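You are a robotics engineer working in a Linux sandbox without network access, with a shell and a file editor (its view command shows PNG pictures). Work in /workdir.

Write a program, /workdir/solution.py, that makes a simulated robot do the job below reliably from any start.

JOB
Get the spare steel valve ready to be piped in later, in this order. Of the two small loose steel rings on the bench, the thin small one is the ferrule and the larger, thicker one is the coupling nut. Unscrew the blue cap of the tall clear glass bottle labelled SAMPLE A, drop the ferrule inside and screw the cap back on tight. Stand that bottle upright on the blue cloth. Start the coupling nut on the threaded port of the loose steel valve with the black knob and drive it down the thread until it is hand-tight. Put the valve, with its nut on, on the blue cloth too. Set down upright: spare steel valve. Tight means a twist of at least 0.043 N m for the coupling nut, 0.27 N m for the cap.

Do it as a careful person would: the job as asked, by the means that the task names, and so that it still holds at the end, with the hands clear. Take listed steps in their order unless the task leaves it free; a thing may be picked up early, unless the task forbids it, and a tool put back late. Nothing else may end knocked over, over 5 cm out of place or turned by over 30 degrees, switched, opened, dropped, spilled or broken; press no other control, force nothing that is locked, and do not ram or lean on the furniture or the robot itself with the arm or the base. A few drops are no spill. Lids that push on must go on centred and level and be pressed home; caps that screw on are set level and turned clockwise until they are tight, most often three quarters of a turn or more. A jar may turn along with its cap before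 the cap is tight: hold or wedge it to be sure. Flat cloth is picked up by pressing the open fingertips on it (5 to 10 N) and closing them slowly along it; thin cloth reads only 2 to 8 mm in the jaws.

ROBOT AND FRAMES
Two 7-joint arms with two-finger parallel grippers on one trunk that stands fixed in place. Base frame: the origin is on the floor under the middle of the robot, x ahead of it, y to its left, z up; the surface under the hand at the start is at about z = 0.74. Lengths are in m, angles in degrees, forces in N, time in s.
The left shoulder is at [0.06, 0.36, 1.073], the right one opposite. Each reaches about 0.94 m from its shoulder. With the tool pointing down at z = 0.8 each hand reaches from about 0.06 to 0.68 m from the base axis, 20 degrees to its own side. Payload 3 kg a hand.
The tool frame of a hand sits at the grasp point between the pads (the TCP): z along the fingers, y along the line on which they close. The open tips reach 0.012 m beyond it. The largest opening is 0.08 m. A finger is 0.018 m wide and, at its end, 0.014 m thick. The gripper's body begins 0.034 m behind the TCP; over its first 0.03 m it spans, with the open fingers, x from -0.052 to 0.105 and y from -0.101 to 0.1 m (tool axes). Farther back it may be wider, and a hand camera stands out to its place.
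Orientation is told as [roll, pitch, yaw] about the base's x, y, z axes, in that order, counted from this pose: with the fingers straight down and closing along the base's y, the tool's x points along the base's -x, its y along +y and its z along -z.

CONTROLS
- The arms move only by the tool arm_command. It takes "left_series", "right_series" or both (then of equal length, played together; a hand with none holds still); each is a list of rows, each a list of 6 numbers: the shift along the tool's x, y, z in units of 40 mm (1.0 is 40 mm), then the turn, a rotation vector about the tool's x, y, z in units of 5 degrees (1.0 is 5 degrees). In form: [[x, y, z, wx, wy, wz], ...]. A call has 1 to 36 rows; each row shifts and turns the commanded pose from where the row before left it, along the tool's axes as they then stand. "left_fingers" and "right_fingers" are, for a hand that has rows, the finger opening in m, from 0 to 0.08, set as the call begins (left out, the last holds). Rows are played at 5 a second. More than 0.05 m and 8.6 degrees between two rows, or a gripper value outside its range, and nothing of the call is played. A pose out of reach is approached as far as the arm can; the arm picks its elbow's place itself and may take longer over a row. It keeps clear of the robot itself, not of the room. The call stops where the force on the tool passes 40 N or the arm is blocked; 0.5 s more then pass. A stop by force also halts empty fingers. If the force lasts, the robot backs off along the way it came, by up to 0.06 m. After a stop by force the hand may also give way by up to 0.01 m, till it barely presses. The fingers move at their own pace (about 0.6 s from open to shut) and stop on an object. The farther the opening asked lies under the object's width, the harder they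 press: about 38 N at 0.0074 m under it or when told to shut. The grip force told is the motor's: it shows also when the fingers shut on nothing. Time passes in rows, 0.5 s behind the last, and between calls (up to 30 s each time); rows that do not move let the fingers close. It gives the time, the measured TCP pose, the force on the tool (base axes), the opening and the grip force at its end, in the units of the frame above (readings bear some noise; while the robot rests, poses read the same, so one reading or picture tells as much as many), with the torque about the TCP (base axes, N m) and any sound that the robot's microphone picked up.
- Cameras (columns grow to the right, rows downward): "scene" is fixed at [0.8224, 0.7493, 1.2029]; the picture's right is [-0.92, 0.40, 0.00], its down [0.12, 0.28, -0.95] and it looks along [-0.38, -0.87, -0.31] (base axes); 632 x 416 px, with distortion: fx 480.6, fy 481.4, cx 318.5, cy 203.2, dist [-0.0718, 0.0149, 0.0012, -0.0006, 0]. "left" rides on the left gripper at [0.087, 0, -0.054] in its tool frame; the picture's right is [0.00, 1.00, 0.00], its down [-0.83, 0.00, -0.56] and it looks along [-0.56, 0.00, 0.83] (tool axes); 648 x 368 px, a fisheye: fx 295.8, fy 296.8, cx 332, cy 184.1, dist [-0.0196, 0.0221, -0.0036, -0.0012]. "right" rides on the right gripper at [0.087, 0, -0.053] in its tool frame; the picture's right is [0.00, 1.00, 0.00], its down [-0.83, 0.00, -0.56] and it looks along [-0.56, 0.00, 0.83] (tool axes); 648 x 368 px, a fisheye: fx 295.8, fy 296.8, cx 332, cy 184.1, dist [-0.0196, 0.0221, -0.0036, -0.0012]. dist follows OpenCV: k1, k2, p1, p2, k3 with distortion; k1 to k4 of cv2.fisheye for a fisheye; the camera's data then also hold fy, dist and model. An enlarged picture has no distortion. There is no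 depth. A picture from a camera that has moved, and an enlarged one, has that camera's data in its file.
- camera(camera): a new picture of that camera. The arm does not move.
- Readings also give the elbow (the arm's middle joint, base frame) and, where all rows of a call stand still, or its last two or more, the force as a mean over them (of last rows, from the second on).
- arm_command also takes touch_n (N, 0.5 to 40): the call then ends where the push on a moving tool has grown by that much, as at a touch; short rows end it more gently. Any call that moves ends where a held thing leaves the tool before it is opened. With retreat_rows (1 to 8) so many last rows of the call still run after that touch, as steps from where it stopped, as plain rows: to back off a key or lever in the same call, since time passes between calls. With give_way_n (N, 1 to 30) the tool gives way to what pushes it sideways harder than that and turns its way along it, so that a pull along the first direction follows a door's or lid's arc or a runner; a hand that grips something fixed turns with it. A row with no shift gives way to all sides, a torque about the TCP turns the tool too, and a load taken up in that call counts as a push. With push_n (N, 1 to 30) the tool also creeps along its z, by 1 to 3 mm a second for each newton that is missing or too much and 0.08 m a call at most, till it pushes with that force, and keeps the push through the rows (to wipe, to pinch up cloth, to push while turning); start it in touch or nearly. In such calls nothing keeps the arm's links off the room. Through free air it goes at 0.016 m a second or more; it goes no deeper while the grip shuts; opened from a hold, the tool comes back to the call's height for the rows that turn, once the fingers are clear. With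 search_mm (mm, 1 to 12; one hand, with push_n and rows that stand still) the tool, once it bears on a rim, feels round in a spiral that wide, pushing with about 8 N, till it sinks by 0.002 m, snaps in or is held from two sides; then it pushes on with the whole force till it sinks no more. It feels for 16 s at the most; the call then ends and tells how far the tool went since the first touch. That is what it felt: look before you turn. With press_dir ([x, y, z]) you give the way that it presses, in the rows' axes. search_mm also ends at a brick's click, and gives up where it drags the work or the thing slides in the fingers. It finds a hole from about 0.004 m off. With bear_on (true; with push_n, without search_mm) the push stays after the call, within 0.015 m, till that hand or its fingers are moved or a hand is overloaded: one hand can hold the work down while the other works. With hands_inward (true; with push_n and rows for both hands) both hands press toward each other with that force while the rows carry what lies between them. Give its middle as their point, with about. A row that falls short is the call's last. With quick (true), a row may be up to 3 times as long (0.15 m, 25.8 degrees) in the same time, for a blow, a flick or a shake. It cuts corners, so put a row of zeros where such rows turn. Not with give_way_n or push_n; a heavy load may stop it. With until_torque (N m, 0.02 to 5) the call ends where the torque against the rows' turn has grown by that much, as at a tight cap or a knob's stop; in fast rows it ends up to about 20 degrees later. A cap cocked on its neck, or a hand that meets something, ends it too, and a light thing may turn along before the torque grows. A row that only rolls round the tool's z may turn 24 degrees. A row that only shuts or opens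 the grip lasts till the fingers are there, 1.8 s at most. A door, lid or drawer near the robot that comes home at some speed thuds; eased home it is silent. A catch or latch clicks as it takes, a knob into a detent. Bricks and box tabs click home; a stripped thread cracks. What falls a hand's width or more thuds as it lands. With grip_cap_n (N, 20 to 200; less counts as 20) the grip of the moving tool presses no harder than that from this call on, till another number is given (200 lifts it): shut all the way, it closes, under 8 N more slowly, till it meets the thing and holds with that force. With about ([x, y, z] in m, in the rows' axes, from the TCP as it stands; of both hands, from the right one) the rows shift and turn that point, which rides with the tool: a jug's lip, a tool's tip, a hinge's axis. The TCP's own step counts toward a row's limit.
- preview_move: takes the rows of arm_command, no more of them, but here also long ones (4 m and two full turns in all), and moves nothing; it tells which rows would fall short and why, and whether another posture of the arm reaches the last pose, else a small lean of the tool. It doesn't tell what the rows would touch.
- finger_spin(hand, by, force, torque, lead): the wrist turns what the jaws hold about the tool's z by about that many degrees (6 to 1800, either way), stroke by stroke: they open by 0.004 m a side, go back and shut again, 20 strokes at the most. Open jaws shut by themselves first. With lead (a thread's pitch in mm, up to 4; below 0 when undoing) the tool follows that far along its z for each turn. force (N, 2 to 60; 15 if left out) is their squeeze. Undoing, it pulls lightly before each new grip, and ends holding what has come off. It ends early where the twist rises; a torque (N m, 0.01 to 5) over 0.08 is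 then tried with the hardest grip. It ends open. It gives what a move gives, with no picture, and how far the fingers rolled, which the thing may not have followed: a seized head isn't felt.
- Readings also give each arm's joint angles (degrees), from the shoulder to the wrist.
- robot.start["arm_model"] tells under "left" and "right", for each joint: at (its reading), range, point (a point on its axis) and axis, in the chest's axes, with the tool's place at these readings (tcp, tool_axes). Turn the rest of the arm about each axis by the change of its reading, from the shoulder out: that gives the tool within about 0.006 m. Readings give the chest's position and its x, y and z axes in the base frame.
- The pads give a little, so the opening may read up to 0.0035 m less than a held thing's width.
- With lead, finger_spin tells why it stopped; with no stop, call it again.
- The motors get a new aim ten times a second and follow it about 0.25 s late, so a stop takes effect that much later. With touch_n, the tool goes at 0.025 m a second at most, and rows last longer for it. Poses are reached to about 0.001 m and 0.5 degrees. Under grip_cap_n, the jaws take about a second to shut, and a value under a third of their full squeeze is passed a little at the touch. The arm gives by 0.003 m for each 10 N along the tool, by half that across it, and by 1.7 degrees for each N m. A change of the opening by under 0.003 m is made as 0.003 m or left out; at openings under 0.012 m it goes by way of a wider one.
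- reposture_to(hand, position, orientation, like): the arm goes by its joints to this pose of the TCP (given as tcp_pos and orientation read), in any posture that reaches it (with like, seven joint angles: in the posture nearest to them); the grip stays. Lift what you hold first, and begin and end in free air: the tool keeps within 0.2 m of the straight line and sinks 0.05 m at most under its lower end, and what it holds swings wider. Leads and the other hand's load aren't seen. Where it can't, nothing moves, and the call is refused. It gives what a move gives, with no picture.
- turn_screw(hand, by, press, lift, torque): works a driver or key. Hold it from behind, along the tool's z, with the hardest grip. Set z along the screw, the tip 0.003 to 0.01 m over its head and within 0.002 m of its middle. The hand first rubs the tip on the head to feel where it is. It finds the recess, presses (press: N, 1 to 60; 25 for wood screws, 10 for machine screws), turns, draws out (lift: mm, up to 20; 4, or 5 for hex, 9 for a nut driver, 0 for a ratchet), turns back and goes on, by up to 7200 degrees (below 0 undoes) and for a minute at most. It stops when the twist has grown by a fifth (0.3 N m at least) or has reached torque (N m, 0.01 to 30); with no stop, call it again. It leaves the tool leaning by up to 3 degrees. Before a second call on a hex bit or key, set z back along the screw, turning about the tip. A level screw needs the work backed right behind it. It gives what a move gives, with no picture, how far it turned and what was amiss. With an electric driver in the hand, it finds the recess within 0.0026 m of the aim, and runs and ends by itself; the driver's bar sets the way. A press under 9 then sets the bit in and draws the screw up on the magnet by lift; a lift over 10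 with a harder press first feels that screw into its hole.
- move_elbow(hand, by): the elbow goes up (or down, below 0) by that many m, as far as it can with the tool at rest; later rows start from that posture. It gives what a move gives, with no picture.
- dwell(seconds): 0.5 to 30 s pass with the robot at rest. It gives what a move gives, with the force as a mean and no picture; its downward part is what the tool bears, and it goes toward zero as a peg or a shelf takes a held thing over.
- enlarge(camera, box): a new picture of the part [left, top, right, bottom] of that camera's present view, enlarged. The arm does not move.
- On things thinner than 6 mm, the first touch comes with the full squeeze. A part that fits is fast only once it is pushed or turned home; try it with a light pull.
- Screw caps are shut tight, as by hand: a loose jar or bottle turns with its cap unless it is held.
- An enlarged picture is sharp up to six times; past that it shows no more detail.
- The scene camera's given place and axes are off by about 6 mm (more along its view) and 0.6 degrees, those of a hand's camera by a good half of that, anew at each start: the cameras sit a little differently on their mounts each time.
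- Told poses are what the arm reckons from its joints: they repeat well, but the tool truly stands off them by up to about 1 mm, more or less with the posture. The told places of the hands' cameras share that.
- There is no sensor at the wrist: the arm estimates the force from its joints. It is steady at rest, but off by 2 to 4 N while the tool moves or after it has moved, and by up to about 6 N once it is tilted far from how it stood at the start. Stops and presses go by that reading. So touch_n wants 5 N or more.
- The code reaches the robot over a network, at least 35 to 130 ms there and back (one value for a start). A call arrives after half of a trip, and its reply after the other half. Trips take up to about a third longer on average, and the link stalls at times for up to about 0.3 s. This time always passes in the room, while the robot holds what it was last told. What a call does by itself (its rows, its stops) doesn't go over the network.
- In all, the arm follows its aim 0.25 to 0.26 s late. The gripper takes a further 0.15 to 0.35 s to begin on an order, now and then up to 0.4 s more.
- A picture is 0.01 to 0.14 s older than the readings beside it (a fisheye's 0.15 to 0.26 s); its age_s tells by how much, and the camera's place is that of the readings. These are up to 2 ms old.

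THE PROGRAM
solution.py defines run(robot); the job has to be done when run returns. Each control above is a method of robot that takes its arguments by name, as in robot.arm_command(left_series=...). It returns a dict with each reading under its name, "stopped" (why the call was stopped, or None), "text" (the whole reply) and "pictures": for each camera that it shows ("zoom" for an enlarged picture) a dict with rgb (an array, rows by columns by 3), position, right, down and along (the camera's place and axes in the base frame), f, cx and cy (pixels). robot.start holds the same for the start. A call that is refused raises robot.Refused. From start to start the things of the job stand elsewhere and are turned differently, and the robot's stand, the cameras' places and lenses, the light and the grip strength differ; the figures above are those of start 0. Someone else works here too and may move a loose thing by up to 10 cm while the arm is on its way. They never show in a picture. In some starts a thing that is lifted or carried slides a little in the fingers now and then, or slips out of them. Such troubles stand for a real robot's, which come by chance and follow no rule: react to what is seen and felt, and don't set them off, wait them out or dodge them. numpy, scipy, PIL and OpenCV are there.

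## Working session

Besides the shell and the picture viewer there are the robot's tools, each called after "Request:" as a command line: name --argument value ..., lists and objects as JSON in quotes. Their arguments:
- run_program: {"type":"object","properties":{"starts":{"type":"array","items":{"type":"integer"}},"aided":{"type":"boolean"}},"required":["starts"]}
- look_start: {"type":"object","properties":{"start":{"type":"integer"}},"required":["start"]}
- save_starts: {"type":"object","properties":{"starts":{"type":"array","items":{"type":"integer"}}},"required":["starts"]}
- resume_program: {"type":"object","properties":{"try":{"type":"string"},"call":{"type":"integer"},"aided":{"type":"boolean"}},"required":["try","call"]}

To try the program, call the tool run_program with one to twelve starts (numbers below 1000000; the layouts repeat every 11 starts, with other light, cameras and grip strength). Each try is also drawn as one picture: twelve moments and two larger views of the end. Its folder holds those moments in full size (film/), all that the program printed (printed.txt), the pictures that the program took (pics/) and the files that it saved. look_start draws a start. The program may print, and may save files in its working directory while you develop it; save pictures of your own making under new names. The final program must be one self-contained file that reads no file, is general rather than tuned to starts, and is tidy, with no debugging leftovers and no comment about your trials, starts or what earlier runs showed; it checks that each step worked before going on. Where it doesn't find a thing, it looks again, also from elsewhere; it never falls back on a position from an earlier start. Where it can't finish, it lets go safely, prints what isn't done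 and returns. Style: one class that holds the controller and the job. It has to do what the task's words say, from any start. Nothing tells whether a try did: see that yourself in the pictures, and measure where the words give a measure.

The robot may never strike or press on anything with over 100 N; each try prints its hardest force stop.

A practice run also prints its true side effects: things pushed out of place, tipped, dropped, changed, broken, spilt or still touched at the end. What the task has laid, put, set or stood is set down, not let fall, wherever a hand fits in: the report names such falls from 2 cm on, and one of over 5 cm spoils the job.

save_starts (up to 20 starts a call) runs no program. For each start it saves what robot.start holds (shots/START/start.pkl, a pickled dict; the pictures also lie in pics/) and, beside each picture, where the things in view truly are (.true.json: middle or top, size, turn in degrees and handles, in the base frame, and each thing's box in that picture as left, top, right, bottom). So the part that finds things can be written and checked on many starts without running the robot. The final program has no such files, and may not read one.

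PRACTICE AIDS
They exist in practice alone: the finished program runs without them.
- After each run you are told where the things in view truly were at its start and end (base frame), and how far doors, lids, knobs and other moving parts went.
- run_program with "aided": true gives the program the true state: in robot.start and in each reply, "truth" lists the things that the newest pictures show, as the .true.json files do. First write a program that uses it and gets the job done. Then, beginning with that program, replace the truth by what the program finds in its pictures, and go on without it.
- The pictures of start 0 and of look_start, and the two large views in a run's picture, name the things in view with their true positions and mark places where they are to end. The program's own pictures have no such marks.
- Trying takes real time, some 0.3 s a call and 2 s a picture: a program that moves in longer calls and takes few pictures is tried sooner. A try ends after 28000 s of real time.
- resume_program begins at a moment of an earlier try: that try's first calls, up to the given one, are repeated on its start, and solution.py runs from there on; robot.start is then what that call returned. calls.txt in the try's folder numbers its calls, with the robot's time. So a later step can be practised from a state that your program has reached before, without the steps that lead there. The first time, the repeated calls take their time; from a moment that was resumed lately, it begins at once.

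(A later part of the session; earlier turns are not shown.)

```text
[46.4] right go [ 0.5007 -0.0565  1.0345] -> [0.5015, -0.0588, 1.0352] [-0.1, 25.0, 99.7] F [0.3, -1.4, 2.1] T [0.0, 0.18, 0.08] w 0.0802 0.2 q [41.6, 7.1, -0.3, 114.2, -22.0, 73.5, -49.3]
[49.7] right go [ 0.5035 -0.072   0.9535] -> [0.5029, -0.0702, 0.953] [0.2, 0.0, 100.2] F [-2.0, 0.1, 0.2] T [-0.12, -0.33, 0.19] w 0.0802 0.0 q [34.6, 6.0, -1.4, 129.8, 0.3, 44.3, -67.3]
[52.9] right go [ 0.5  -0.3   1.05] -> [0.4988, -0.3008, 1.0496] [-0.1, -0.3, 99.9] F [-0.8, -0.5, 0.5] T [0.02, 0.03, 0.08] w 0.0802 0.1 q [26.4, -17.5, -18.1, 140.0, -6.0, 56.7, -87.5]
[54.6] right go [ 0.3391 -0.3814  1.0123] -> [0.3398, -0.3815, 1.0127] [-0.3, 25.5, 82.1] F [-1.1, 0.7, 2.1] T [0.06, 0.11, 0.15] w 0.0802 0.1 q [13.8, -42.4, -3.8, 165.7, -29.0, 68.0, -57.3]
[57.3] right go [ 0.337  -0.3968  0.9156] -> [0.3372, -0.3959, 0.9163] [0.2, -0.2, 82.5] F [-1.3, -0.3, 1.6] T [0.07, -0.22, 0.12] w 0.0802 0.1 q [30.2, -43.6, -50.7, 173.5, -45.5, 47.9, -59.3]

start 5: the program ran to its end; ended at 60 s after 56 calls; force stops 0; side effects: none; picture: runs/019_start5/film.png
truly, at the start (base frame, m): lab bottle middle [0.481, -0.086, 0.808], turned 137.0 degrees; steel ferrule middle [0.68, -0.129, 0.744], turned -20.0 degrees; wiping cloth middle [0.367, 0.098, 0.741], its own corners [[0.245, 0.224, 0.741], [0.24, -0.015, 0.741], [0.481, -0.022, 0.741], [0.486, 0.217, 0.741]], 100% lying open; spare angle valve middle [0.384, -0.412, 0.79], turned -170.0 degrees; cap middle [0.481, -0.086, 0.869], turned 137.0 degrees; spare valve knob middle [0.438, -0.4, 0.764], turned to -0.0 degrees (shut 0.0, open 180.0); slit foam collar middle [0.715, -0.437, 0.907]; foam pad middle [0.712, -0.434, 0.882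]; ultrasonic cleaner lid middle [0.712, -0.446, 0.867], turned to -0.0 degrees (shut 0.0, open 100.0); soapy water tray middle [0.528, -0.45, 0.761], turned -90.0 degrees; ultrasonic cleaner start key middle [0.704, -0.343, 0.815], slid to -0.0 (shut 0.0, open 0.002); ultrasonic cleaner middle [0.721, -0.444, 0.802], turned -92.0 degrees
truly, at the end (base frame, m): lab bottle middle [0.481, -0.086, 0.808], turned 137.0 degrees; steel ferrule middle [0.68, -0.129, 0.744], turned -20.0 degrees; wiping cloth middle [0.367, 0.098, 0.741], its own corners [[0.245, 0.224, 0.741], [0.24, -0.015, 0.741], [0.481, -0.022, 0.741], [0.486, 0.217, 0.741]], 100% lying open; spare angle valve middle [0.384, -0.412, 0.79], turned -170.0 degrees; spare valve knob middle [0.438, -0.4, 0.764], turned to -0.0 degrees (shut 0.0, open 180.0); soapy water tray middle [0.528, -0.45, 0.761], turned -90.0 degrees; lab thermometer middle [0.26, -0.6, 0.745], turned -90.0 degrees; foam pad middle [0.712, -0.434, 0.882]; slit foam collar middle [0.715, -0.437, 0.907]; ultrasonic cleaner lid middle [0.712, -0.446, 0.867], turned to -0.0 degrees (shut 0.0, open 100.0); ultrasonic cleaner start key middle [0.704, -0.343, 0.815], slid to -0.0 (shut 0.0, open 0.002); cap middle [0.481, -0.086, 0.869], turned 137.0 degrees; ultrasonic cleaner middle [0.721, -0.444, 0.802], turned -92.0 degrees; measuring jug middle [0.59, -0.7, 0.812], turned -70.0 degrees; lid middle [0.54, 0.39, 0.829], turned -90.0 degrees; lid middle [0.54, 0.31, 0.829], turned -90.0 degrees
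truly, parts that move: spare valve knob turns from 0 (shut) to 180 (open) degrees: -0 at the start, -0 to -0 on the way, -0 at the end; ultrasonic cleaner lid turns from 0 (shut) to 100 (open) degrees: -0 at the start, -0 to -0 on the way, -0 at the end; ultrasonic cleaner start key slides from 0 (shut) to 2 (open) mm: -0 at the start, -0 to -0 on the way, -0 at the end; front organiser lid turns from 0 (shut) to 100 (open) degrees: -0 at the start, -0 to -0 on the way, -0 at the end; second organiser lid turns from 0 (shut) to 100 (open) degrees: -0 at the start, -0 to -0 on the way, -0 at the end; third organiser lid turns from 0 (shut) to 100 (open) degrees: -0 at the start, -0 to -0 on the way, -0 at the end; lower rod holder bolt turns from 0 (shut) to 360 (open) degrees: 0 at the start, 0 to 0 on the way, 0 at the end; lower rod holder slides from 0 (shut) to 170 (open) mm: 0 at the start, 0 to 0 on the way, 0 at the end
7, -137.5]
[22.9] right go [ 0.48 -0.42  1.12] -> [0.4811, -0.4191, 1.1185] [-0.2, 27.8, 170.0] F [-0.5, -0.4, 0.3] T [-0.01, -0.08, -0.21] w 0.0801 0.1 q [14.0, -39.5, -22.0, 155.0, -25.9, 36.5, -159.3]
[26.2] right go [ 0.74 -0.36  1.1 ] -> [0.7401, -0.3592, 1.0993] [0.1, 32.0, -179.9] F [-1.6, 0.8, -0.4] T [0.0, -0.21, -0.19] w 0.0801 0.1 q [29.5, 10.2, -30.2, 114.6, 10.6, 24.8, -187.2]
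[29.3] right go [ 0.72 -0.1   1.1 ] -> [0.72, -0.1012, 1.1009] [-0.1, 31.8, -165.2] F [-2.7, -1.5, 0.2] T [0.02, -0.32, -0.02] w 0.0801 0.0 q [42.9, 14.8, -22.4, 107.6, 3.2, 27.1, -174.6]
[32.4] right go [ 0.7738 -0.229   0.9312] -> [0.7742, -0.2295, 0.9312] [0.3, 45.2, -169.2] F [-2.7, 0.4, 1.2] T [-0.13, -0.07, -0.24] w 0.0801 0.0 q [9.1, 32.9, 3.6, 114.2, 11.8, -12.6, -192.0]
[35.7] right go [ 0.7888 -0.2262  0.8526] -> [0.789, -0.2266, 0.8532] [-0.3, 45.2, -170.0] F [-3.4, -1.1, 2.2] T [-0.09, -0.16, -0.21] w 0.0801 0.1 q [8.3, 45.0, 4.1, 107.4, 8.5, -17.6, -189.4]
[38.6] right go [ 0.6402 -0.1438  0.9518] -> [0.6407, -0.1442, 0.9511] [0.3, 34.1, -159.6] F [-1.4, -0.2, 0.6] T [-0.11, -0.1, -0.19] w 0.0801 0.0 q [24.6, 14.7, -3.1, 133.8, 6.7, -2.5, -185.3]
[40.8] right go [ 0.6624 -0.1356  0.8965] -> [0.6616, -0.135, 0.8975] [0.0, 25.1, -159.7] F [-2.9, 1.1, 0.3] T [-0.16, -0.42, -0.2] w 0.0801 0.2 q [23.8, 23.6, -2.8, 124.4, 4.9, 6.9, -183.6]
[46.0] right go [ 0.55 -0.25  1.08] -> [0.5504, -0.2501, 1.0799] [0.3, -0.3, 100.0] F [0.2, 2.1, -1.9] T [-0.32, -0.13, -0.15] w 0.0801 0.2 q [27.2, -8.1, -14.1, 126.3, -1.9, 61.9, -85.9]
[47.7] right go [ 0.4777 -0.0675  1.0345] -> [0.4783, -0.0678, 1.0335] [-0.5, 25.4, 99.6] F [0.7, -0.4, -0.9] T [-0.11, 0.09, -0.14] w 0.0801 0.0 q [38.2, 3.5, 4.2, 119.2, -22.7, 72.7, -47.5]
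[50.3] right go [ 0.4805 -0.083   0.9535] -> [0.4805, -0.0828, 0.9543] [-0.1, -0.1, 100.1] F [-1.1, 0.5, -2.7] T [-0.24, -0.2, -0.03] w 0.0801 0.1 q [32.3, 1.9, 1.0, 135.1, 0.1, 42.8, -66.8]
[54.1] right go [ 0.5  -0.3   1.05] -> [0.5002, -0.3003, 1.0495] [0.1, 0.1, 100.1] F [-0.1, 0.9, -0.8] T [-0.14, -0.31, -0.2] w 0.0801 0.0 q [25.5, -17.0, -17.1, 139.6, -6.0, 56.9, -87.6]
[55.9] right go [ 0.3865 -0.3965  1.0123] -> [0.3865, -0.3962, 1.0112] [-0.1, 24.8, 80.6] F [2.1, 1.5, -1.4] T [-0.27, 0.22, -0.12] w 0.0801 0.0 q [12.2, -31.8, -7.0, 158.7, -31.0, 63.7, -57.5]
[58.6] right go [ 0.384  -0.4118  0.9156] -> [0.3845, -0.412, 0.9156] [0.0, 0.2, 80.9] F [0.1, 1.2, -1.0] T [-0.25, -0.09, -0.11] w 0.0801 0.1 q [14.5, -23.8, -28.1, 167.6, -19.6, 35.2, -76.2]

start 6: the program ran to its end; ended at 63 s after 56 calls; force stops 0; side effects: none; picture: runs/019_start6/film.png
truly, at the start (base frame, m): lab bottle middle [0.587, -0.384, 0.808], turned 0.0 degrees; steel ferrule middle [0.731, -0.294, 0.744], turned 78.0 degrees; wiping cloth middle [0.417, -0.052, 0.741], its own corners [[0.294, 0.074, 0.741], [0.29, -0.165, 0.741], [0.531, -0.172, 0.741], [0.536, 0.067, 0.741]], 100% lying open; spare angle valve middle [0.439, -0.269, 0.79], turned 6.0 degrees; front organiser lid middle [0.697, 0.077, 0.896], turned to -0.0 degrees (shut 0.0, open 100.0); second organiser lid middle [0.754, 0.077, 0.896], turned to -0.0 degrees (shut 0.0, open 100.0); lid middle [0.59, 0.16, 0.829], turned -90.0 degrees; third organiser lid middle [0.811, 0.077, 0.896], turned to -0.0 degrees (shut 0.0, open 100.0); cap middle [0.587, -0.384, 0.869], turned 0.0 degrees; lid middle [0.59, 0.24, 0.829], turned -90.0 degrees; silica sand jar middle [0.59, 0.16, 0.786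], turned -90.0 degrees; rear organiser lid middle [0.868, 0.077, 0.896], turned to -0.0 degrees (shut 0.0, open 100.0); spare valve knob middle [0.385, -0.278, 0.764], turned to -0.0 degrees (shut 0.0, open 180.0); marker pen middle [0.655, -0.175, 0.749], turned -82.0 degrees; black parts organiser middle [0.823, 0.077, 0.82], turned -90.0 degrees
truly, at the end (base frame, m): lab bottle middle [0.587, -0.384, 0.808], turned 0.0 degrees; steel ferrule middle [0.731, -0.294, 0.744], turned 78.0 degrees; wiping cloth middle [0.417, -0.052, 0.741], its own corners [[0.294, 0.074, 0.741], [0.29, -0.165, 0.741], [0.531, -0.172, 0.741], [0.536, 0.067, 0.741]], 100% lying open; spare angle valve middle [0.439, -0.269, 0.79], turned 6.0 degrees; spare valve knob middle [0.385, -0.278, 0.764], turned to -0.0 degrees (shut 0.0, open 180.0); cap middle [0.587, -0.384, 0.869], turned 0.0 degrees; marker pen middle [0.655, -0.175, 0.749], turned -82.0 degrees; soapy water tray middle [0.578, -0.6, 0.761], turned -90.0 degrees; method sheet middle [0.784, -0.346, 0.74], its own corners [[0.657, -0.253, 0.74], [0.655, -0.435, 0.74], [0.912, -0.439, 0.74], [0.914, -0.257, 0.74]], 100% lying open; ultrasonic cleaner start key middle [0.754, -0.493, 0.815], slid to -0.0 (shut 0.0, open 0.002); front organiser lid middle [0.697, 0.077, 0.896], turned to -0.0 degrees (shut 0.0, open 100.0); spare lead plug middle [0.784, -0.458, 0.748], turned -90.0 degrees; lid middle [0.59, 0.24, 0.829], turned -90.0 degrees
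truly, parts that move: front organiser lid turns from 0 (shut) to 100 (open) degrees: -0 at the start, -0 to -0 on the way, -0 at the end; second organiser lid turns from 0 (shut) to 100 (open) degrees: -0 at the start, -0 to -0 on the way, -0 at the end; third organiser lid turns from 0 (shut) to 100 (open) degrees: -0 at the start, -0 to -0 on the way, -0 at the end; rear organiser lid turns from 0 (shut) to 100 (open) degrees: -0 at the start, -0 to -0 on the way, -0 at the end; spare valve knob turns from 0 (shut) to 180 (open) degrees: -0 at the start, -0 to -0 on the way, -0 at the end; ultrasonic cleaner start key slides from 0 (shut) to 2 (open) mm: -0 at the start, -0 to -0 on the way, -0 at the end; ultrasonic cleaner lid turns from 0 (shut) to 100 (open) degrees: -0 at the start, -0 to -0 on the way, -0 at the end; tube furnace upper latch turns from 0 (shut) to 100 (open) degrees: 14 at the start, 14 to 14 on the way, 14 at the end
 7.4, 138.2, -19.7, 35.5, -137.5]
[25.6] right go [ 0.48 -0.42  1.12] -> [0.4822, -0.4193, 1.1185] [-0.3, 27.9, 170.1] F [0.2, -0.6, -0.9] T [0.15, -0.01, 0.06] w 0.0801 0.0 q [13.1, -39.1, -21.2, 155.1, -24.9, 35.9, -160.2]
[28.8] right go [ 0.74 -0.36  1.1 ] -> [0.7404, -0.36, 1.1001] [0.0, 31.8, 179.9] F [0.5, -1.0, -0.6] T [0.12, 0.07, 0.06] w 0.0801 0.0 q [28.3, 10.2, -29.0, 114.3, 10.2, 25.2, -186.8]
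[32.8] right go [ 0.72 -0.1   1.1 ] -> [0.7187, -0.1017, 1.1009] [-0.1, 31.8, -165.0] F [0.5, -0.6, -0.1] T [0.09, 0.12, 0.16] w 0.0801 0.0 q [38.4, 14.0, -17.7, 108.1, 0.9, 26.9, -173.3]
[36.5] right go [ 0.8225 -0.3645  0.9312] -> [0.8233, -0.3635, 0.9324] [0.1, 45.2, 179.8] F [0.7, 0.3, 0.1] T [-0.11, 0.21, 0.07] w 0.0801 0.1 q [0.3, 37.6, 1.3, 105.2, 11.9, -8.2, -191.2]
[39.8] right go [ 0.8378 -0.3646  0.8526] -> [0.8375, -0.3636, 0.8522] [0.1, 45.1, 179.8] F [1.7, -0.2, -0.3] T [-0.09, 0.24, 0.16] w 0.0801 0.2 q [-0.6, 49.4, 2.1, 98.1, 8.7, -12.8, -188.9]
[42.9] right go [ 0.6888 -0.2982  0.9518] -> [0.6885, -0.2981, 0.9517] [0.1, 34.0, -174.0] F [0.1, -0.9, -0.9] T [0.02, 0.03, 0.1] w 0.0801 0.1 q [7.5, 16.1, -1.1, 131.3, 5.2, -1.5, -184.7]
[45.5] right go [ 0.7123 -0.2958  0.8965] -> [0.7125, -0.2955, 0.8966] [0.0, 24.9, -174.6] F [0.0, -0.8, -0.6] T [0.07, 0.07, 0.08] w 0.0801 0.1 q [8.1, 25.3, -2.1, 121.5, 3.6, 8.3, -182.5]
[50.5] right go [ 0.55 -0.25  1.08] -> [0.5495, -0.2507, 1.0801] [-0.1, 0.1, 99.9] F [-0.4, -0.6, -0.5] T [0.23, -0.02, 0.05] w 0.0801 0.1 q [22.2, -8.4, -9.3, 126.7, -1.6, 61.5, -86.1]
[51.9] right go [ 0.5837 -0.3655  1.0345] -> [0.5841, -0.3643, 1.0339] [0.1, 24.5, 100.1] F [-0.4, -0.5, -0.3] T [-0.07, 0.04, 0.05] w 0.0801 0.1 q [16.6, -1.8, -10.3, 128.0, -30.4, 56.1, -76.1]
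[54.7] right go [ 0.5865 -0.381   0.9535] -> [0.5871, -0.3822, 0.9538] [-0.1, 0.5, 100.3] F [0.4, -0.6, -0.5] T [0.15, 0.11, 0.14] w 0.0801 0.2 q [11.0, 5.8, -13.4, 130.4, 1.3, 43.8, -103.5]
[57.4] right go [ 0.5  -0.3   1.05] -> [0.4997, -0.2998, 1.0502] [0.0, 0.0, 100.1] F [0.5, -1.2, -2.6] T [0.31, 0.14, 0.07] w 0.0801 0.1 q [15.3, -16.6, -7.2, 139.8, -2.4, 56.8, -90.3]
[58.9] right go [ 0.4353 -0.2537  1.0123] -> [0.4359, -0.2532, 1.0131] [-0.2, 24.9, 103.3] F [0.0, 0.2, -0.6] T [-0.06, 0.1, 0.0] w 0.0801 0.0 q [18.0, -20.1, 7.0, 149.5, -26.1, 58.2, -63.4]
[61.8] right go [ 0.439  -0.2688  0.9156] -> [0.4388, -0.2683, 0.9156] [0.1, -0.2, 103.5] F [-0.7, -0.2, -0.5] T [0.08, -0.02, 0.08] w 0.0801 0.1 q [21.3, -10.8, -8.2, 157.4, -2.5, 33.4, -88.2]

start 7: the program ran to its end; ended at 59 s after 56 calls; force stops 0; side effects: none; picture: runs/019_start7/film.png
truly, at the start (base frame, m): lab bottle middle [0.544, -0.224, 0.808], turned 62.0 degrees; steel ferrule middle [0.725, -0.13, 0.744], turned -83.0 degrees; wiping cloth middle [0.367, 0.098, 0.741], its own corners [[0.244, 0.224, 0.741], [0.24, -0.015, 0.741], [0.481, -0.022, 0.741], [0.486, 0.217, 0.741]], 100% lying open; spare angle valve middle [0.393, -0.484, 0.79], turned 107.0 degrees; cap middle [0.544, -0.224, 0.869], turned 62.0 degrees; front organiser lid middle [0.647, 0.227, 0.896], turned to -0.0 degrees (shut 0.0, open 100.0); second organiser lid middle [0.704, 0.227, 0.896], turned to -0.0 degrees (shut 0.0, open 100.0); marker pen middle [0.605, -0.025, 0.749], turned -82.0 degrees; slit foam collar middle [0.715, -0.436, 0.907]; third organiser lid middle [0.761, 0.227, 0.896], turned to -0.0 degrees (shut 0.0, open 100.0); foam pad middle [0.712, -0.434, 0.882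]; ultrasonic cleaner lid middle [0.712, -0.446, 0.867], turned to -0.0 degrees (shut 0.0, open 100.0); lid middle [0.54, 0.31, 0.829], turned -90.0 degrees; rear organiser lid middle [0.818, 0.227, 0.896], turned to -0.0 degrees (shut 0.0, open 100.0); black parts organiser middle [0.773, 0.227, 0.82], turned -90.0 degrees; soapy water tray middle [0.528, -0.45, 0.761], turned -90.0 degrees
truly, at the end (base frame, m): lab bottle middle [0.544, -0.224, 0.808], turned 62.0 degrees; steel ferrule middle [0.725, -0.13, 0.744], turned -83.0 degrees; wiping cloth middle [0.367, 0.098, 0.741], its own corners [[0.244, 0.224, 0.741], [0.24, -0.015, 0.741], [0.481, -0.022, 0.741], [0.486, 0.217, 0.741]], 100% lying open; spare angle valve middle [0.393, -0.484, 0.79], turned 107.0 degrees; spare valve knob middle [0.412, -0.536, 0.764], turned to -0.0 degrees (shut 0.0, open 180.0); soapy water tray middle [0.528, -0.45, 0.761], turned -90.0 degrees; lab thermometer middle [0.26, -0.6, 0.745], turned -90.0 degrees; cap middle [0.544, -0.224, 0.869], turned 62.0 degrees; measuring jug middle [0.59, -0.7, 0.812], turned -70.0 degrees; ultrasonic cleaner lid middle [0.712, -0.446, 0.867], turned to -0.0 degrees (shut 0.0, open 100.0); foam pad middle [0.712, -0.434, 0.882]; slit foam collar middle [0.715, -0.436, 0.907]; ultrasonic cleaner middle [0.721, -0.444, 0.802], turned -91.0 degrees; ultrasonic cleaner start key middle [0.704, -0.343, 0.815], slid to -0.0 (shut 0.0, open 0.002); lid middle [0.54, 0.39, 0.829], turned -90.0 degrees; lid middle [0.54, 0.31, 0.829], turned -90.0 degrees
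truly, parts that move: front organiser lid turns from 0 (shut) to 100 (open) degrees: -0 at the start, -0 to -0 on the way, -0 at the end; second organiser lid turns from 0 (shut) to 100 (open) degrees: -0 at the start, -0 to -0 on the way, -0 at the end; third organiser lid turns from 0 (shut) to 100 (open) degrees: -0 at the start, -0 to -0 on the way, -0 at the end; ultrasonic cleaner lid turns from 0 (shut) to 100 (open) degrees: -0 at the start, -0 to -0 on the way, -0 at the end; rear organiser lid turns from 0 (shut) to 100 (open) degrees: -0 at the start, -0 to -0 on the way, -0 at the end; ultrasonic cleaner start key slides from 0 (shut) to 2 (open) mm: -0 at the start, -0 to -0 on the way, -0 at the end; spare valve knob turns from 0 (shut) to 180 (open) degrees: -0 at the start, -0 to -0 on the way, -0 at the end; flange clamp jaw turns from 0 (shut) to 110 (open) degrees: -0 at the start, -0 to -0 on the way, -0 at the end
0.08 0.1 q [31.4, -17.3, 6.8, 138.1, -18.6, 35.7, -138.7]
[22.0] right go [ 0.48 -0.42  1.12] -> [0.4811, -0.4195, 1.1194] [0.0, 28.1, 170.3] F [-0.8, 4.2, -1.2] T [-0.35, 0.02, -0.01] w 0.08 0.1 q [13.0, -39.5, -21.1, 155.3, -25.1, 36.0, -160.3]
[25.1] right go [ 0.74 -0.36  1.1 ] -> [0.7398, -0.3606, 1.101] [-0.3, 32.0, 179.7] F [-1.9, 2.7, -0.7] T [-0.28, -0.23, -0.02] w 0.08 0.0 q [28.2, 10.1, -28.9, 114.5, 10.7, 25.0, -187.2]
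[28.3] right go [ 0.72 -0.1   1.1 ] -> [0.72, -0.1, 1.0998] [0.3, 32.0, -165.0] F [-2.1, 2.7, 1.4] T [-0.24, -0.14, 0.01] w 0.08 0.0 q [38.9, 14.4, -18.0, 107.8, 0.3, 26.6, -172.6]
[32.0] right go [ 0.7738 -0.229   0.9312] -> [0.7737, -0.2282, 0.931] [-0.3, 45.0, -169.6] F [0.2, 3.3, 0.7] T [-0.15, -0.09, -0.08] w 0.08 0.0 q [8.7, 32.9, 3.8, 114.3, 10.2, -12.3, -190.4]
[35.2] right go [ 0.7888 -0.2262  0.8526] -> [0.7891, -0.2272, 0.852] [0.4, 44.9, -169.5] F [-1.0, 2.2, -1.1] T [-0.14, -0.11, 0.05] w 0.08 0.1 q [9.4, 45.0, 2.6, 107.3, 7.7, -17.3, -188.1]
[38.2] right go [ 0.6849 -0.1439  0.9518] -> [0.6847, -0.1441, 0.9528] [-0.2, 33.9, -161.1] F [-1.9, 2.8, 0.9] T [-0.2, -0.23, -0.16] w 0.08 0.1 q [21.2, 19.8, -1.4, 125.1, 5.8, 1.2, -184.8]
[40.6] right go [ 0.7072 -0.1362  0.8965] -> [0.707, -0.1357, 0.8956] [0.1, 24.9, -160.9] F [-0.8, 0.7, 0.0] T [0.0, -0.07, 0.08] w 0.08 0.0 q [21.6, 29.1, -2.2, 115.0, 3.7, 11.0, -182.7]
[45.9] right go [ 0.55 -0.25  1.08] -> [0.5498, -0.2499, 1.0802] [-0.4, 0.1, 99.9] F [0.0, 1.0, 0.5] T [0.07, -0.01, -0.01] w 0.08 0.2 q [30.1, -8.7, -16.8, 126.9, -3.0, 61.1, -84.9]
[47.4] right go [ 0.5407 -0.2055  1.0345] -> [0.5407, -0.2058, 1.0341] [0.1, 25.0, 100.1] F [-0.4, 1.8, -1.4] T [-0.06, -0.08, 0.15] w 0.08 0.1 q [33.4, -1.1, -7.9, 125.8, -26.9, 65.0, -61.0]
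[50.1] right go [ 0.5435 -0.221   0.9535] -> [0.5439, -0.2211, 0.9543] [0.1, 0.0, 100.2] F [0.2, 1.2, -0.7] T [0.01, -0.06, 0.03] w 0.08 0.1 q [28.2, 2.1, -12.2, 135.0, 0.6, 43.1, -84.6]
[52.7] right go [ 0.5  -0.3   1.05] -> [0.499, -0.3005, 1.0489] [-0.2, 0.0, 99.8] F [0.6, 0.4, 0.0] T [0.05, 0.16, 0.03] w 0.08 0.1 q [26.5, -17.5, -18.1, 140.1, -6.4, 56.5, -87.1]
[54.9] right go [ 0.3985 -0.4693  1.0123] -> [0.3991, -0.4688, 1.0132] [0.3, 24.7, 69.7] F [1.0, 1.1, 0.0] T [-0.02, 0.12, -0.03] w 0.08 0.0 q [7.1, -26.9, -14.1, 154.0, -33.8, 64.1, -56.4]
[57.6] right go [ 0.3931 -0.4838  0.9156] -> [0.3926, -0.484, 0.916] [-0.1, 0.2, 69.8] F [-1.2, 1.8, -0.2] T [-0.03, -0.07, 0.09] w 0.08 0.1 q [10.0, -19.6, -34.3, 163.1, -19.7, 34.8, -76.2]

start 8: the program ran to its end; ended at 62 s after 56 calls; force stops 0; side effects: none; picture: runs/019_start8/film.png
truly, at the start (base frame, m): lab bottle middle [0.555, -0.252, 0.808], turned -169.0 degrees; steel ferrule middle [0.787, -0.148, 0.744], turned 24.0 degrees; wiping cloth middle [0.417, 0.148, 0.741], its own corners [[0.295, 0.274, 0.741], [0.29, 0.035, 0.741], [0.531, 0.028, 0.741], [0.536, 0.267, 0.741]], 100% lying open; spare angle valve middle [0.434, -0.324, 0.79], turned -104.0 degrees; front organiser lid middle [0.697, 0.277, 0.896], turned to -0.0 degrees (shut 0.0, open 100.0); cap middle [0.555, -0.252, 0.869], turned -169.0 degrees; second organiser lid middle [0.754, 0.277, 0.896], turned to -0.0 degrees (shut 0.0, open 100.0); lid middle [0.59, 0.36, 0.829], turned -90.0 degrees; third organiser lid middle [0.811, 0.277, 0.896], turned to -0.0 degrees (shut 0.0, open 100.0); marker pen middle [0.655, 0.025, 0.749], turned -82.0 degrees; spare valve knob middle [0.445, -0.27, 0.764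], turned to -0.0 degrees (shut 0.0, open 180.0); silica sand jar middle [0.59, 0.36, 0.786], turned -90.0 degrees; slit foam collar middle [0.765, -0.387, 0.907]; rear organiser lid middle [0.868, 0.277, 0.896], turned to -0.0 degrees (shut 0.0, open 100.0); lid middle [0.59, 0.44, 0.829], turned -90.0 degrees; foam pad middle [0.762, -0.384, 0.882]
truly, at the end (base frame, m): lab bottle middle [0.555, -0.252, 0.808], turned -169.0 degrees; steel ferrule middle [0.787, -0.148, 0.744], turned 24.0 degrees; wiping cloth middle [0.417, 0.148, 0.741], its own corners [[0.295, 0.274, 0.741], [0.29, 0.035, 0.741], [0.531, 0.028, 0.741], [0.536, 0.267, 0.741]], 100% lying open; spare angle valve middle [0.434, -0.324, 0.79], turned -104.0 degrees; cap middle [0.555, -0.252, 0.869], turned -169.0 degrees; spare valve knob middle [0.445, -0.27, 0.764], turned to -0.0 degrees (shut 0.0, open 180.0); soapy water tray middle [0.578, -0.4, 0.761], turned -90.0 degrees; lab thermometer middle [0.31, -0.55, 0.745], turned -90.0 degrees; foam pad middle [0.762, -0.384, 0.882]; slit foam collar middle [0.765, -0.387, 0.907]; ultrasonic cleaner start key middle [0.754, -0.293, 0.815], slid to -0.0 (shut 0.0, open 0.002); ultrasonic cleaner lid middle [0.762, -0.396, 0.867], turned to -0.0 degrees (shut 0.0, open 100.0); ultrasonic cleaner middle [0.771, -0.394, 0.802], turned -92.0 degrees; measuring jug middle [0.64, -0.65, 0.812], turned -70.0 degrees; lid middle [0.59, 0.44, 0.829], turned -90.0 degrees; spare lead plug middle [0.784, -0.258, 0.748], turned -90.0 degrees
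truly, parts that move: front organiser lid turns from 0 (shut) to 100 (open) degrees: -0 at the start, -0 to -0 on the way, -0 at the end; second organiser lid turns from 0 (shut) to 100 (open) degrees: -0 at the start, -0 to -0 on the way, -0 at the end; third organiser lid turns from 0 (shut) to 100 (open) degrees: -0 at the start, -0 to -0 on the way, -0 at the end; spare valve knob turns from 0 (shut) to 180 (open) degrees: -0 at the start, -0 to -0 on the way, -0 at the end; rear organiser lid turns from 0 (shut) to 100 (open) degrees: -0 at the start, -0 to -0 on the way, -0 at the end; ultrasonic cleaner lid turns from 0 (shut) to 100 (open) degrees: -0 at the start, -0 to -0 on the way, -0 at the end; ultrasonic cleaner start key slides from 0 (shut) to 2 (open) mm: -0 at the start, -0 to -0 on the way, -0 at the end; lower rod holder slides from 0 (shut) to 170 (open) mm: 0 at the start, 0 to 0 on the way, 0 at the end
 [34.1, -17.2, 4.4, 138.1, -19.9, 36.2, -138.0]
[21.9] right go [ 0.48 -0.42  1.12] -> [0.4802, -0.4203, 1.1206] [-0.1, 28.0, 170.1] F [0.7, 0.8, -0.8] T [-0.11, 0.06, 0.01] w 0.08 0.0 q [15.8, -40.4, -23.9, 154.9, -28.1, 37.2, -158.0]
[25.2] right go [ 0.74 -0.36  1.1 ] -> [0.7409, -0.3588, 1.1005] [0.2, 31.9, -179.7] F [0.7, 0.8, -1.4] T [-0.28, -0.03, -0.03] w 0.08 0.0 q [32.5, 10.8, -33.3, 114.1, 12.0, 25.3, -188.3]
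[28.5] right go [ 0.72 -0.1   1.1 ] -> [0.7202, -0.1002, 1.1011] [0.2, 32.1, -165.1] F [0.9, 0.5, -2.1] T [-0.1, -0.12, 0.21] w 0.08 0.1 q [42.7, 14.7, -22.1, 107.8, 2.4, 26.7, -174.0]
[32.4] right go [ 0.8245 -0.1825  0.9312] -> [0.8249, -0.181, 0.9315] [-0.1, 45.2, -167.2] F [1.0, 1.3, -2.2] T [-0.06, 0.04, -0.06] w 0.08 0.1 q [14.6, 40.8, -0.3, 99.6, 8.3, -5.6, -187.0]
[35.8] right go [ 0.8394 -0.1791  0.8526] -> [0.8391, -0.1802, 0.8526] [0.0, 44.9, -166.6] F [1.2, 1.0, -1.9] T [-0.18, -0.03, 0.07] w 0.08 0.0 q [12.5, 52.3, 1.4, 92.0, 5.0, -9.3, -185.7]
[38.9] right go [ 0.7462 -0.1599  0.9518] -> [0.7457, -0.1593, 0.9514] [0.2, 34.2, -163.9] F [0.4, -0.1, -1.2] T [-0.05, -0.17, -0.01] w 0.08 0.1 q [20.4, 27.2, -3.6, 113.2, 5.7, 5.5, -183.9]
[41.6] right go [ 0.7689 -0.1533  0.8965] -> [0.7689, -0.1529, 0.8962] [-0.3, 24.9, -163.8] F [0.4, 0.3, -0.6] T [-0.12, 0.01, 0.11] w 0.08 0.1 q [18.5, 36.4, -2.2, 101.8, 4.6, 16.9, -183.3]
[47.0] right go [ 0.55 -0.25  1.08] -> [0.5504, -0.2502, 1.0809] [0.1, 0.1, 99.8] F [1.7, -1.2, 0.4] T [-0.13, 0.22, 0.07] w 0.08 0.1 q [30.3, -8.5, -17.0, 126.4, -2.9, 61.8, -84.9]
[48.5] right go [ 0.5517 -0.2335  1.0345] -> [0.5518, -0.2338, 1.0347] [-0.2, 25.0, 100.4] F [-1.4, -1.0, 1.5] T [-0.01, -0.19, 0.0] w 0.08 0.1 q [32.0, -1.6, -9.9, 126.6, -28.0, 63.1, -63.7]
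[51.4] right go [ 0.5545 -0.249   0.9535] -> [0.5534, -0.2491, 0.9534] [0.1, -0.2, 99.8] F [-0.8, 0.6, 2.0] T [-0.04, -0.15, 0.05] w 0.08 0.1 q [26.7, 2.6, -14.1, 134.6, 1.2, 43.0, -88.1]
[55.2] right go [ 0.5  -0.3   1.05] -> [0.5008, -0.2985, 1.0504] [0.1, -0.1, 99.9] F [0.7, -0.5, -0.7] T [-0.23, 0.07, -0.02] w 0.08 0.0 q [27.5, -17.0, -18.7, 139.4, -6.4, 57.1, -86.9]
[56.6] right go [ 0.4325 -0.3084  1.0123] -> [0.4322, -0.3084, 1.012] [-0.2, 25.5, 95.2] F [-0.5, -0.1, 1.1] T [-0.08, -0.09, 0.02] w 0.08 0.0 q [22.5, -22.4, -4.5, 151.5, -30.8, 60.7, -59.1]
[60.3] right go [ 0.434  -0.3238  0.9156] -> [0.4336, -0.3246, 0.9154] [-0.1, 0.1, 95.6] F [0.6, 0.1, 0.8] T [-0.09, 0.03, 0.17] w 0.08 0.1 q [25.8, -14.1, -22.1, 160.0, -9.8, 33.3, -83.1]

start 9: the program ran to its end; ended at 60 s after 56 calls; force stops 0; side effects: none; picture: runs/019_start9/film.png
truly, at the start (base frame, m): lab bottle middle [0.54, -0.239, 0.808], turned 30.0 degrees; steel ferrule middle [0.707, -0.332, 0.744], turned -38.0 degrees; wiping cloth middle [0.417, 0.048, 0.741], its own corners [[0.294, 0.174, 0.741], [0.29, -0.065, 0.741], [0.531, -0.072, 0.741], [0.536, 0.167, 0.741]], 100% lying open; spare angle valve middle [0.348, -0.418, 0.79], turned -37.0 degrees; cap middle [0.54, -0.239, 0.869], turned 30.0 degrees; front organiser lid middle [0.697, 0.177, 0.896], turned to -0.0 degrees (shut 0.0, open 100.0); second organiser lid middle [0.754, 0.177, 0.896], turned to -0.0 degrees (shut 0.0, open 100.0); spare valve knob middle [0.303, -0.387, 0.764], turned to -0.0 degrees (shut 0.0, open 180.0); slit foam collar middle [0.765, -0.487, 0.907]; foam pad middle [0.762, -0.484, 0.882]; third organiser lid middle [0.811, 0.177, 0.896], turned to -0.0 degrees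 (shut 0.0, open 100.0); soapy water tray middle [0.578, -0.5, 0.761], turned -90.0 degrees; ultrasonic cleaner lid middle [0.762, -0.496, 0.867], turned to -0.0 degrees (shut 0.0, open 100.0)
truly, at the end (base frame, m): lab bottle middle [0.54, -0.239, 0.808], turned 30.0 degrees; steel ferrule middle [0.707, -0.332, 0.744], turned -38.0 degrees; wiping cloth middle [0.417, 0.048, 0.741], its own corners [[0.294, 0.174, 0.741], [0.29, -0.065, 0.741], [0.531, -0.072, 0.741], [0.536, 0.167, 0.741]], 100% lying open; spare angle valve middle [0.348, -0.418, 0.79], turned -37.0 degrees; spare valve knob middle [0.303, -0.387, 0.764], turned to -0.0 degrees (shut 0.0, open 180.0); cap middle [0.54, -0.239, 0.869], turned 30.0 degrees; soapy water tray middle [0.578, -0.5, 0.761], turned -90.0 degrees; lab thermometer middle [0.31, -0.65, 0.745], turned -90.0 degrees; lid middle [0.59, 0.34, 0.829], turned -90.0 degrees; ultrasonic cleaner start key middle [0.754, -0.393, 0.815], slid to -0.0 (shut 0.0, open 0.002); foam pad middle [0.762, -0.484, 0.882]; slit foam collar middle [0.765, -0.487, 0.907]; ultrasonic cleaner lid middle [0.762, -0.496, 0.867], turned to -0.0 degrees (shut 0.0, open 100.0); lid middle [0.59, 0.26, 0.829], turned -90.0 degrees; ultrasonic cleaner middle [0.771, -0.494, 0.802], turned -92.0 degrees; measuring jug middle [0.64, -0.75, 0.812], turned -70.0 degrees
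truly, parts that move: front organiser lid turns from 0 (shut) to 100 (open) degrees: -0 at the start, -0 to -0 on the way, -0 at the end; second organiser lid turns from 0 (shut) to 100 (open) degrees: -0 at the start, -0 to -0 on the way, -0 at the end; spare valve knob turns from 0 (shut) to 180 (open) degrees: -0 at the start, -0 to -0 on the way, -0 at the end; third organiser lid turns from 0 (shut) to 100 (open) degrees: -0 at the start, -0 to -0 on the way, -0 at the end; ultrasonic cleaner lid turns from 0 (shut) to 100 (open) degrees: -0 at the start, -0 to -0 on the way, -0 at the end; ultrasonic cleaner start key slides from 0 (shut) to 2 (open) mm: -0 at the start, -0 to -0 on the way, -0 at the end; lower rod holder bolt turns from 0 (shut) to 360 (open) degrees: 0 at the start, 0 to 0 on the way, 0 at the end; lower rod holder slides from 0 (shut) to 170 (open) mm: 0 at the start, 0 to 0 on the way, 0 at the end
[32.4, -17.4, 6.0, 138.4, -19.5, 35.4, -137.9]
[22.1] right go [ 0.48 -0.42  1.12] -> [0.481, -0.4212, 1.1192] [-0.2, 27.7, 170.1] F [-0.9, 3.0, -2.3] T [-0.18, -0.13, -0.29] w 0.08 0.0 q [13.9, -39.5, -22.2, 154.9, -25.8, 36.7, -159.8]
[25.4] right go [ 0.74 -0.36  1.1 ] -> [0.7405, -0.3599, 1.1022] [-0.3, 32.0, 179.8] F [-1.5, 1.2, -2.8] T [-0.22, -0.22, -0.19] w 0.08 0.1 q [29.5, 10.3, -30.3, 114.2, 11.2, 25.2, -187.6]
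[28.7] right go [ 0.72 -0.1   1.1 ] -> [0.7191, -0.1003, 1.0996] [0.3, 31.9, -164.9] F [-1.7, 2.8, -2.0] T [-0.21, -0.34, -0.2] w 0.08 0.0 q [40.1, 14.5, -19.3, 107.9, 0.9, 26.8, -173.0]
[32.4] right go [ 0.823  -0.2737  0.9312] -> [0.8244, -0.2735, 0.9314] [0.2, 45.3, -173.4] F [-2.8, 2.5, -2.3] T [-0.12, -0.25, -0.29] w 0.08 0.0 q [6.8, 38.5, 0.2, 104.0, 3.4, -7.8, -183.2]
[35.0] right go [ 0.8382 -0.272   0.8526] -> [0.8376, -0.2717, 0.8523] [0.1, 44.7, -173.4] F [-1.8, 2.2, -2.6] T [-0.09, -0.28, -0.22] w 0.08 0.1 q [6.4, 49.9, 0.2, 96.9, 1.1, -11.5, -181.2]
[38.6] right go [ 0.6646 -0.3338  0.9518] -> [0.6643, -0.334, 0.9518] [-0.2, 34.0, -177.6] F [-1.0, 3.1, -3.2] T [-0.22, -0.1, -0.1] w 0.08 0.0 q [3.3, 12.8, -0.1, 136.7, 4.6, -3.4, -183.9]
[41.1] right go [ 0.6882 -0.3328  0.8965] -> [0.6887, -0.3331, 0.8963] [0.1, 24.9, -177.6] F [-1.6, 1.3, -0.5] T [-0.12, -0.13, 0.01] w 0.08 0.1 q [4.4, 22.1, -1.6, 127.2, 2.5, 5.9, -181.8]
[46.1] right go [ 0.55 -0.25  1.08] -> [0.5506, -0.2497, 1.0799] [0.1, -0.1, 99.8] F [-1.0, 2.8, -0.7] T [-0.31, -0.11, -0.11] w 0.08 0.1 q [19.3, -8.1, -6.4, 126.4, -0.9, 61.6, -86.5]
[47.6] right go [ 0.5367 -0.2205  1.0345] -> [0.5365, -0.2206, 1.0355] [-0.5, 25.1, 100.0] F [0.5, 1.5, -0.5] T [0.0, 0.1, -0.07] w 0.08 0.1 q [21.9, -3.1, 2.2, 128.1, -27.3, 63.7, -61.8]
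[50.5] right go [ 0.5395 -0.236   0.9535] -> [0.5385, -0.2366, 0.9537] [0.2, 0.1, 99.8] F [-1.1, 2.2, -0.9] T [-0.23, -0.04, -0.05] w 0.08 0.0 q [17.7, 0.8, -3.2, 136.7, 0.0, 42.8, -85.3]
[53.3] right go [ 0.5  -0.3   1.05] -> [0.4992, -0.3007, 1.0502] [0.0, 0.1, 100.3] F [0.4, 3.4, -1.9] T [-0.28, 0.1, -0.02] w 0.08 0.0 q [18.7, -16.9, -10.6, 139.9, -3.7, 56.7, -89.7]
[55.4] right go [ 0.3511 -0.4026  1.0123] -> [0.3508, -0.4013, 1.0116] [0.0, 24.8, 78.4] F [0.4, 3.0, -2.0] T [-0.27, -0.03, 0.11] w 0.08 0.1 q [5.5, -39.2, -0.5, 164.1, -26.6, 65.3, -59.7]
[58.2] right go [ 0.348  -0.4178  0.9156] -> [0.3476, -0.4178, 0.9159] [-0.3, 0.1, 78.6] F [0.1, 2.3, -0.9] T [-0.1, 0.02, -0.02] w 0.08 0.1 q [5.7, -31.1, -22.7, 173.8, -19.7, 36.7, -76.7]

start 10: the program ran to its end; ended at 59 s after 56 calls; force stops 0; side effects: none; picture: runs/019_start10/film.png
truly, at the start (base frame, m): lab bottle middle [0.592, -0.28, 0.808], turned 124.0 degrees; steel ferrule middle [0.81, -0.155, 0.744], turned -2.0 degrees; wiping cloth middle [0.467, 0.098, 0.741], its own corners [[0.344, 0.224, 0.741], [0.34, -0.015, 0.741], [0.581, -0.022, 0.741], [0.586, 0.217, 0.741]], 100% lying open; spare angle valve middle [0.378, -0.392, 0.79], turned -173.0 degrees; cap middle [0.592, -0.28, 0.869], turned 124.0 degrees; slit foam collar middle [0.815, -0.436, 0.907]; spare valve knob middle [0.432, -0.382, 0.764], turned to -0.0 degrees (shut 0.0, open 180.0); foam pad middle [0.812, -0.434, 0.882]; front organiser lid middle [0.747, 0.227, 0.896], turned to -0.0 degrees (shut 0.0, open 100.0); soapy water tray middle [0.628, -0.45, 0.761], turned -90.0 degrees; lid middle [0.64, 0.31, 0.829], turned -90.0 degrees; ultrasonic cleaner lid middle [0.812, -0.446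, 0.867], turned to -0.0 degrees (shut 0.0, open 100.0)
truly, at the end (base frame, m): lab bottle middle [0.592, -0.28, 0.808], turned 124.0 degrees; steel ferrule middle [0.81, -0.155, 0.744], turned -2.0 degrees; wiping cloth middle [0.467, 0.098, 0.741], its own corners [[0.344, 0.224, 0.741], [0.34, -0.015, 0.741], [0.581, -0.022, 0.741], [0.586, 0.217, 0.741]], 100% lying open; spare angle valve middle [0.378, -0.392, 0.79], turned -173.0 degrees; spare valve knob middle [0.432, -0.382, 0.764], turned to -0.0 degrees (shut 0.0, open 180.0); cap middle [0.592, -0.28, 0.869], turned 124.0 degrees; lab thermometer middle [0.36, -0.6, 0.745], turned -90.0 degrees; soapy water tray middle [0.628, -0.45, 0.761], turned -90.0 degrees; lid middle [0.64, 0.39, 0.829], turned -90.0 degrees; foam pad middle [0.812, -0.434, 0.882]; slit foam collar middle [0.815, -0.436, 0.907]; ultrasonic cleaner lid middle [0.812, -0.446, 0.867], turned to -0.0 degrees (shut 0.0, open 100.0); ultrasonic cleaner start key middle [0.804, -0.343, 0.815], slid to -0.0 (shut 0.0, open 0.002); measuring jug middle [0.69, -0.7, 0.812], turned -70.0 degrees
truly, parts that move: spare valve knob turns from 0 (shut) to 180 (open) degrees: -0 at the start, -0 to -0 on the way, -0 at the end; front organiser lid turns from 0 (shut) to 100 (open) degrees: -0 at the start, -0 to -0 on the way, -0 at the end; ultrasonic cleaner lid turns from 0 (shut) to 100 (open) degrees: -0 at the start, -0 to -0 on the way, -0 at the end; ultrasonic cleaner start key slides from 0 (shut) to 2 (open) mm: -0 at the start, -0 to -0 on the way, -0 at the end; lower rod holder slides from 0 (shut) to 170 (open) mm: 0 at the start, 0 to 0 on the way, 0 at the end; second organiser lid turns from 0 (shut) to 100 (open)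 degrees: -0 at the start, -0 to -0 on the way, -0 at the end; third organiser lid turns from 0 (shut) to 100 (open) degrees: -0 at the start, -0 to -0 on the way, -0 at the end
138.3, -16.2, 35.3, -140.7]
[21.8] right go [ 0.48 -0.42  1.12] -> [0.4807, -0.4194, 1.1205] [0.1, 28.3, 170.1] F [-0.2, 0.8, 0.3] T [-0.11, 0.16, 0.11] w 0.0801 0.0 q [8.0, -38.7, -16.2, 155.7, -20.3, 34.8, -163.4]
[25.7] right go [ 0.74 -0.36  1.1 ] -> [0.739, -0.3616, 1.1012] [-0.4, 31.9, 179.5] F [0.1, -0.2, -0.4] T [0.18, 0.09, 0.05] w 0.0801 0.1 q [21.5, 9.3, -22.1, 114.7, 7.7, 24.9, -185.0]
[29.5] right go [ 0.72 -0.1   1.1 ] -> [0.7202, -0.1005, 1.0977] [0.5, 32.1, -164.6] F [-1.3, 0.4, -0.3] T [-0.03, -0.08, -0.14] w 0.0801 0.0 q [32.6, 14.1, -11.6, 108.1, -2.9, 26.2, -170.8]
[33.4] right go [ 0.8735 -0.2275  0.9312] -> [0.8727, -0.2243, 0.9314] [0.1, 44.9, -170.8] F [-0.3, 0.2, -1.3] T [-0.05, -0.02, -0.09] w 0.0801 0.1 q [11.9, 46.6, -2.0, 88.5, 7.1, 0.1, -185.1]
[35.8] right go [ 0.8886 -0.225   0.8526] -> [0.8885, -0.2255, 0.8539] [-0.4, 45.0, -170.7] F [-0.5, 0.8, 0.6] T [-0.17, 0.18, -0.05] w 0.0801 0.0 q [9.2, 58.5, 0.7, 79.5, 4.4, -2.9, -184.6]
[38.5] right go [ 0.7691 -0.1662  0.9518] -> [0.7695, -0.1671, 0.9513] [0.1, 34.1, -164.9] F [0.6, 0.4, -0.2] T [-0.15, 0.24, -0.03] w 0.0801 0.0 q [18.3, 30.0, -2.8, 108.3, 4.9, 7.6, -183.4]
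[40.8] right go [ 0.7918 -0.16    0.8965] -> [0.7919, -0.1592, 0.8966] [0.2, 24.7, -164.7] F [-0.5, 0.6, 0.4] T [-0.07, 0.18, 0.12] w 0.0801 0.2 q [19.1, 39.6, -4.0, 96.0, 5.5, 19.8, -183.4]
[46.0] right go [ 0.55 -0.25  1.08] -> [0.5507, -0.2517, 1.0797] [-0.2, 0.1, 100.0] F [-0.1, -0.9, 0.0] T [0.01, 0.06, 0.08] w 0.0801 0.0 q [30.0, -8.5, -16.8, 126.6, -2.9, 61.3, -85.3]
[47.4] right go [ 0.5887 -0.2615  1.0345] -> [0.5884, -0.2611, 1.0344] [-0.1, 24.9, 100.1] F [-0.4, -0.1, 1.4] T [0.17, 0.04, 0.2] w 0.0801 0.0 q [30.5, 2.7, -12.9, 121.8, -27.5, 62.0, -68.0]
[50.7] right go [ 0.5915 -0.277   0.9535] -> [0.5915, -0.2782, 0.9524] [0.3, -0.1, 100.0] F [-2.0, 0.5, 0.2] T [-0.07, -0.07, 0.13] w 0.0801 0.1 q [22.7, 7.7, -14.1, 128.0, 2.8, 44.9, -93.3]
[53.4] right go [ 0.5  -0.3   1.05] -> [0.4996, -0.3003, 1.0504] [-0.1, -0.1, 100.0] F [0.6, 0.1, -0.2] T [-0.04, 0.12, -0.04] w 0.0801 0.1 q [26.6, -17.3, -18.1, 139.7, -6.2, 56.9, -87.4]
[55.2] right go [ 0.3796 -0.3764  1.0123] -> [0.3803, -0.3767, 1.0121] [-0.2, 25.1, 84.2] F [0.7, -0.9, -0.1] T [0.25, 0.02, 0.07] w 0.0801 0.0 q [14.9, -33.5, -5.8, 160.0, -30.6, 64.2, -57.8]
[57.8] right go [ 0.378  -0.3918  0.9156] -> [0.378, -0.3919, 0.9156] [0.1, -0.1, 84.4] F [0.2, 0.0, 0.6] T [0.03, 0.15, 0.09] w 0.0801 0.1 q [16.9, -25.6, -27.6, 169.0, -19.9, 35.7, -76.4]
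```

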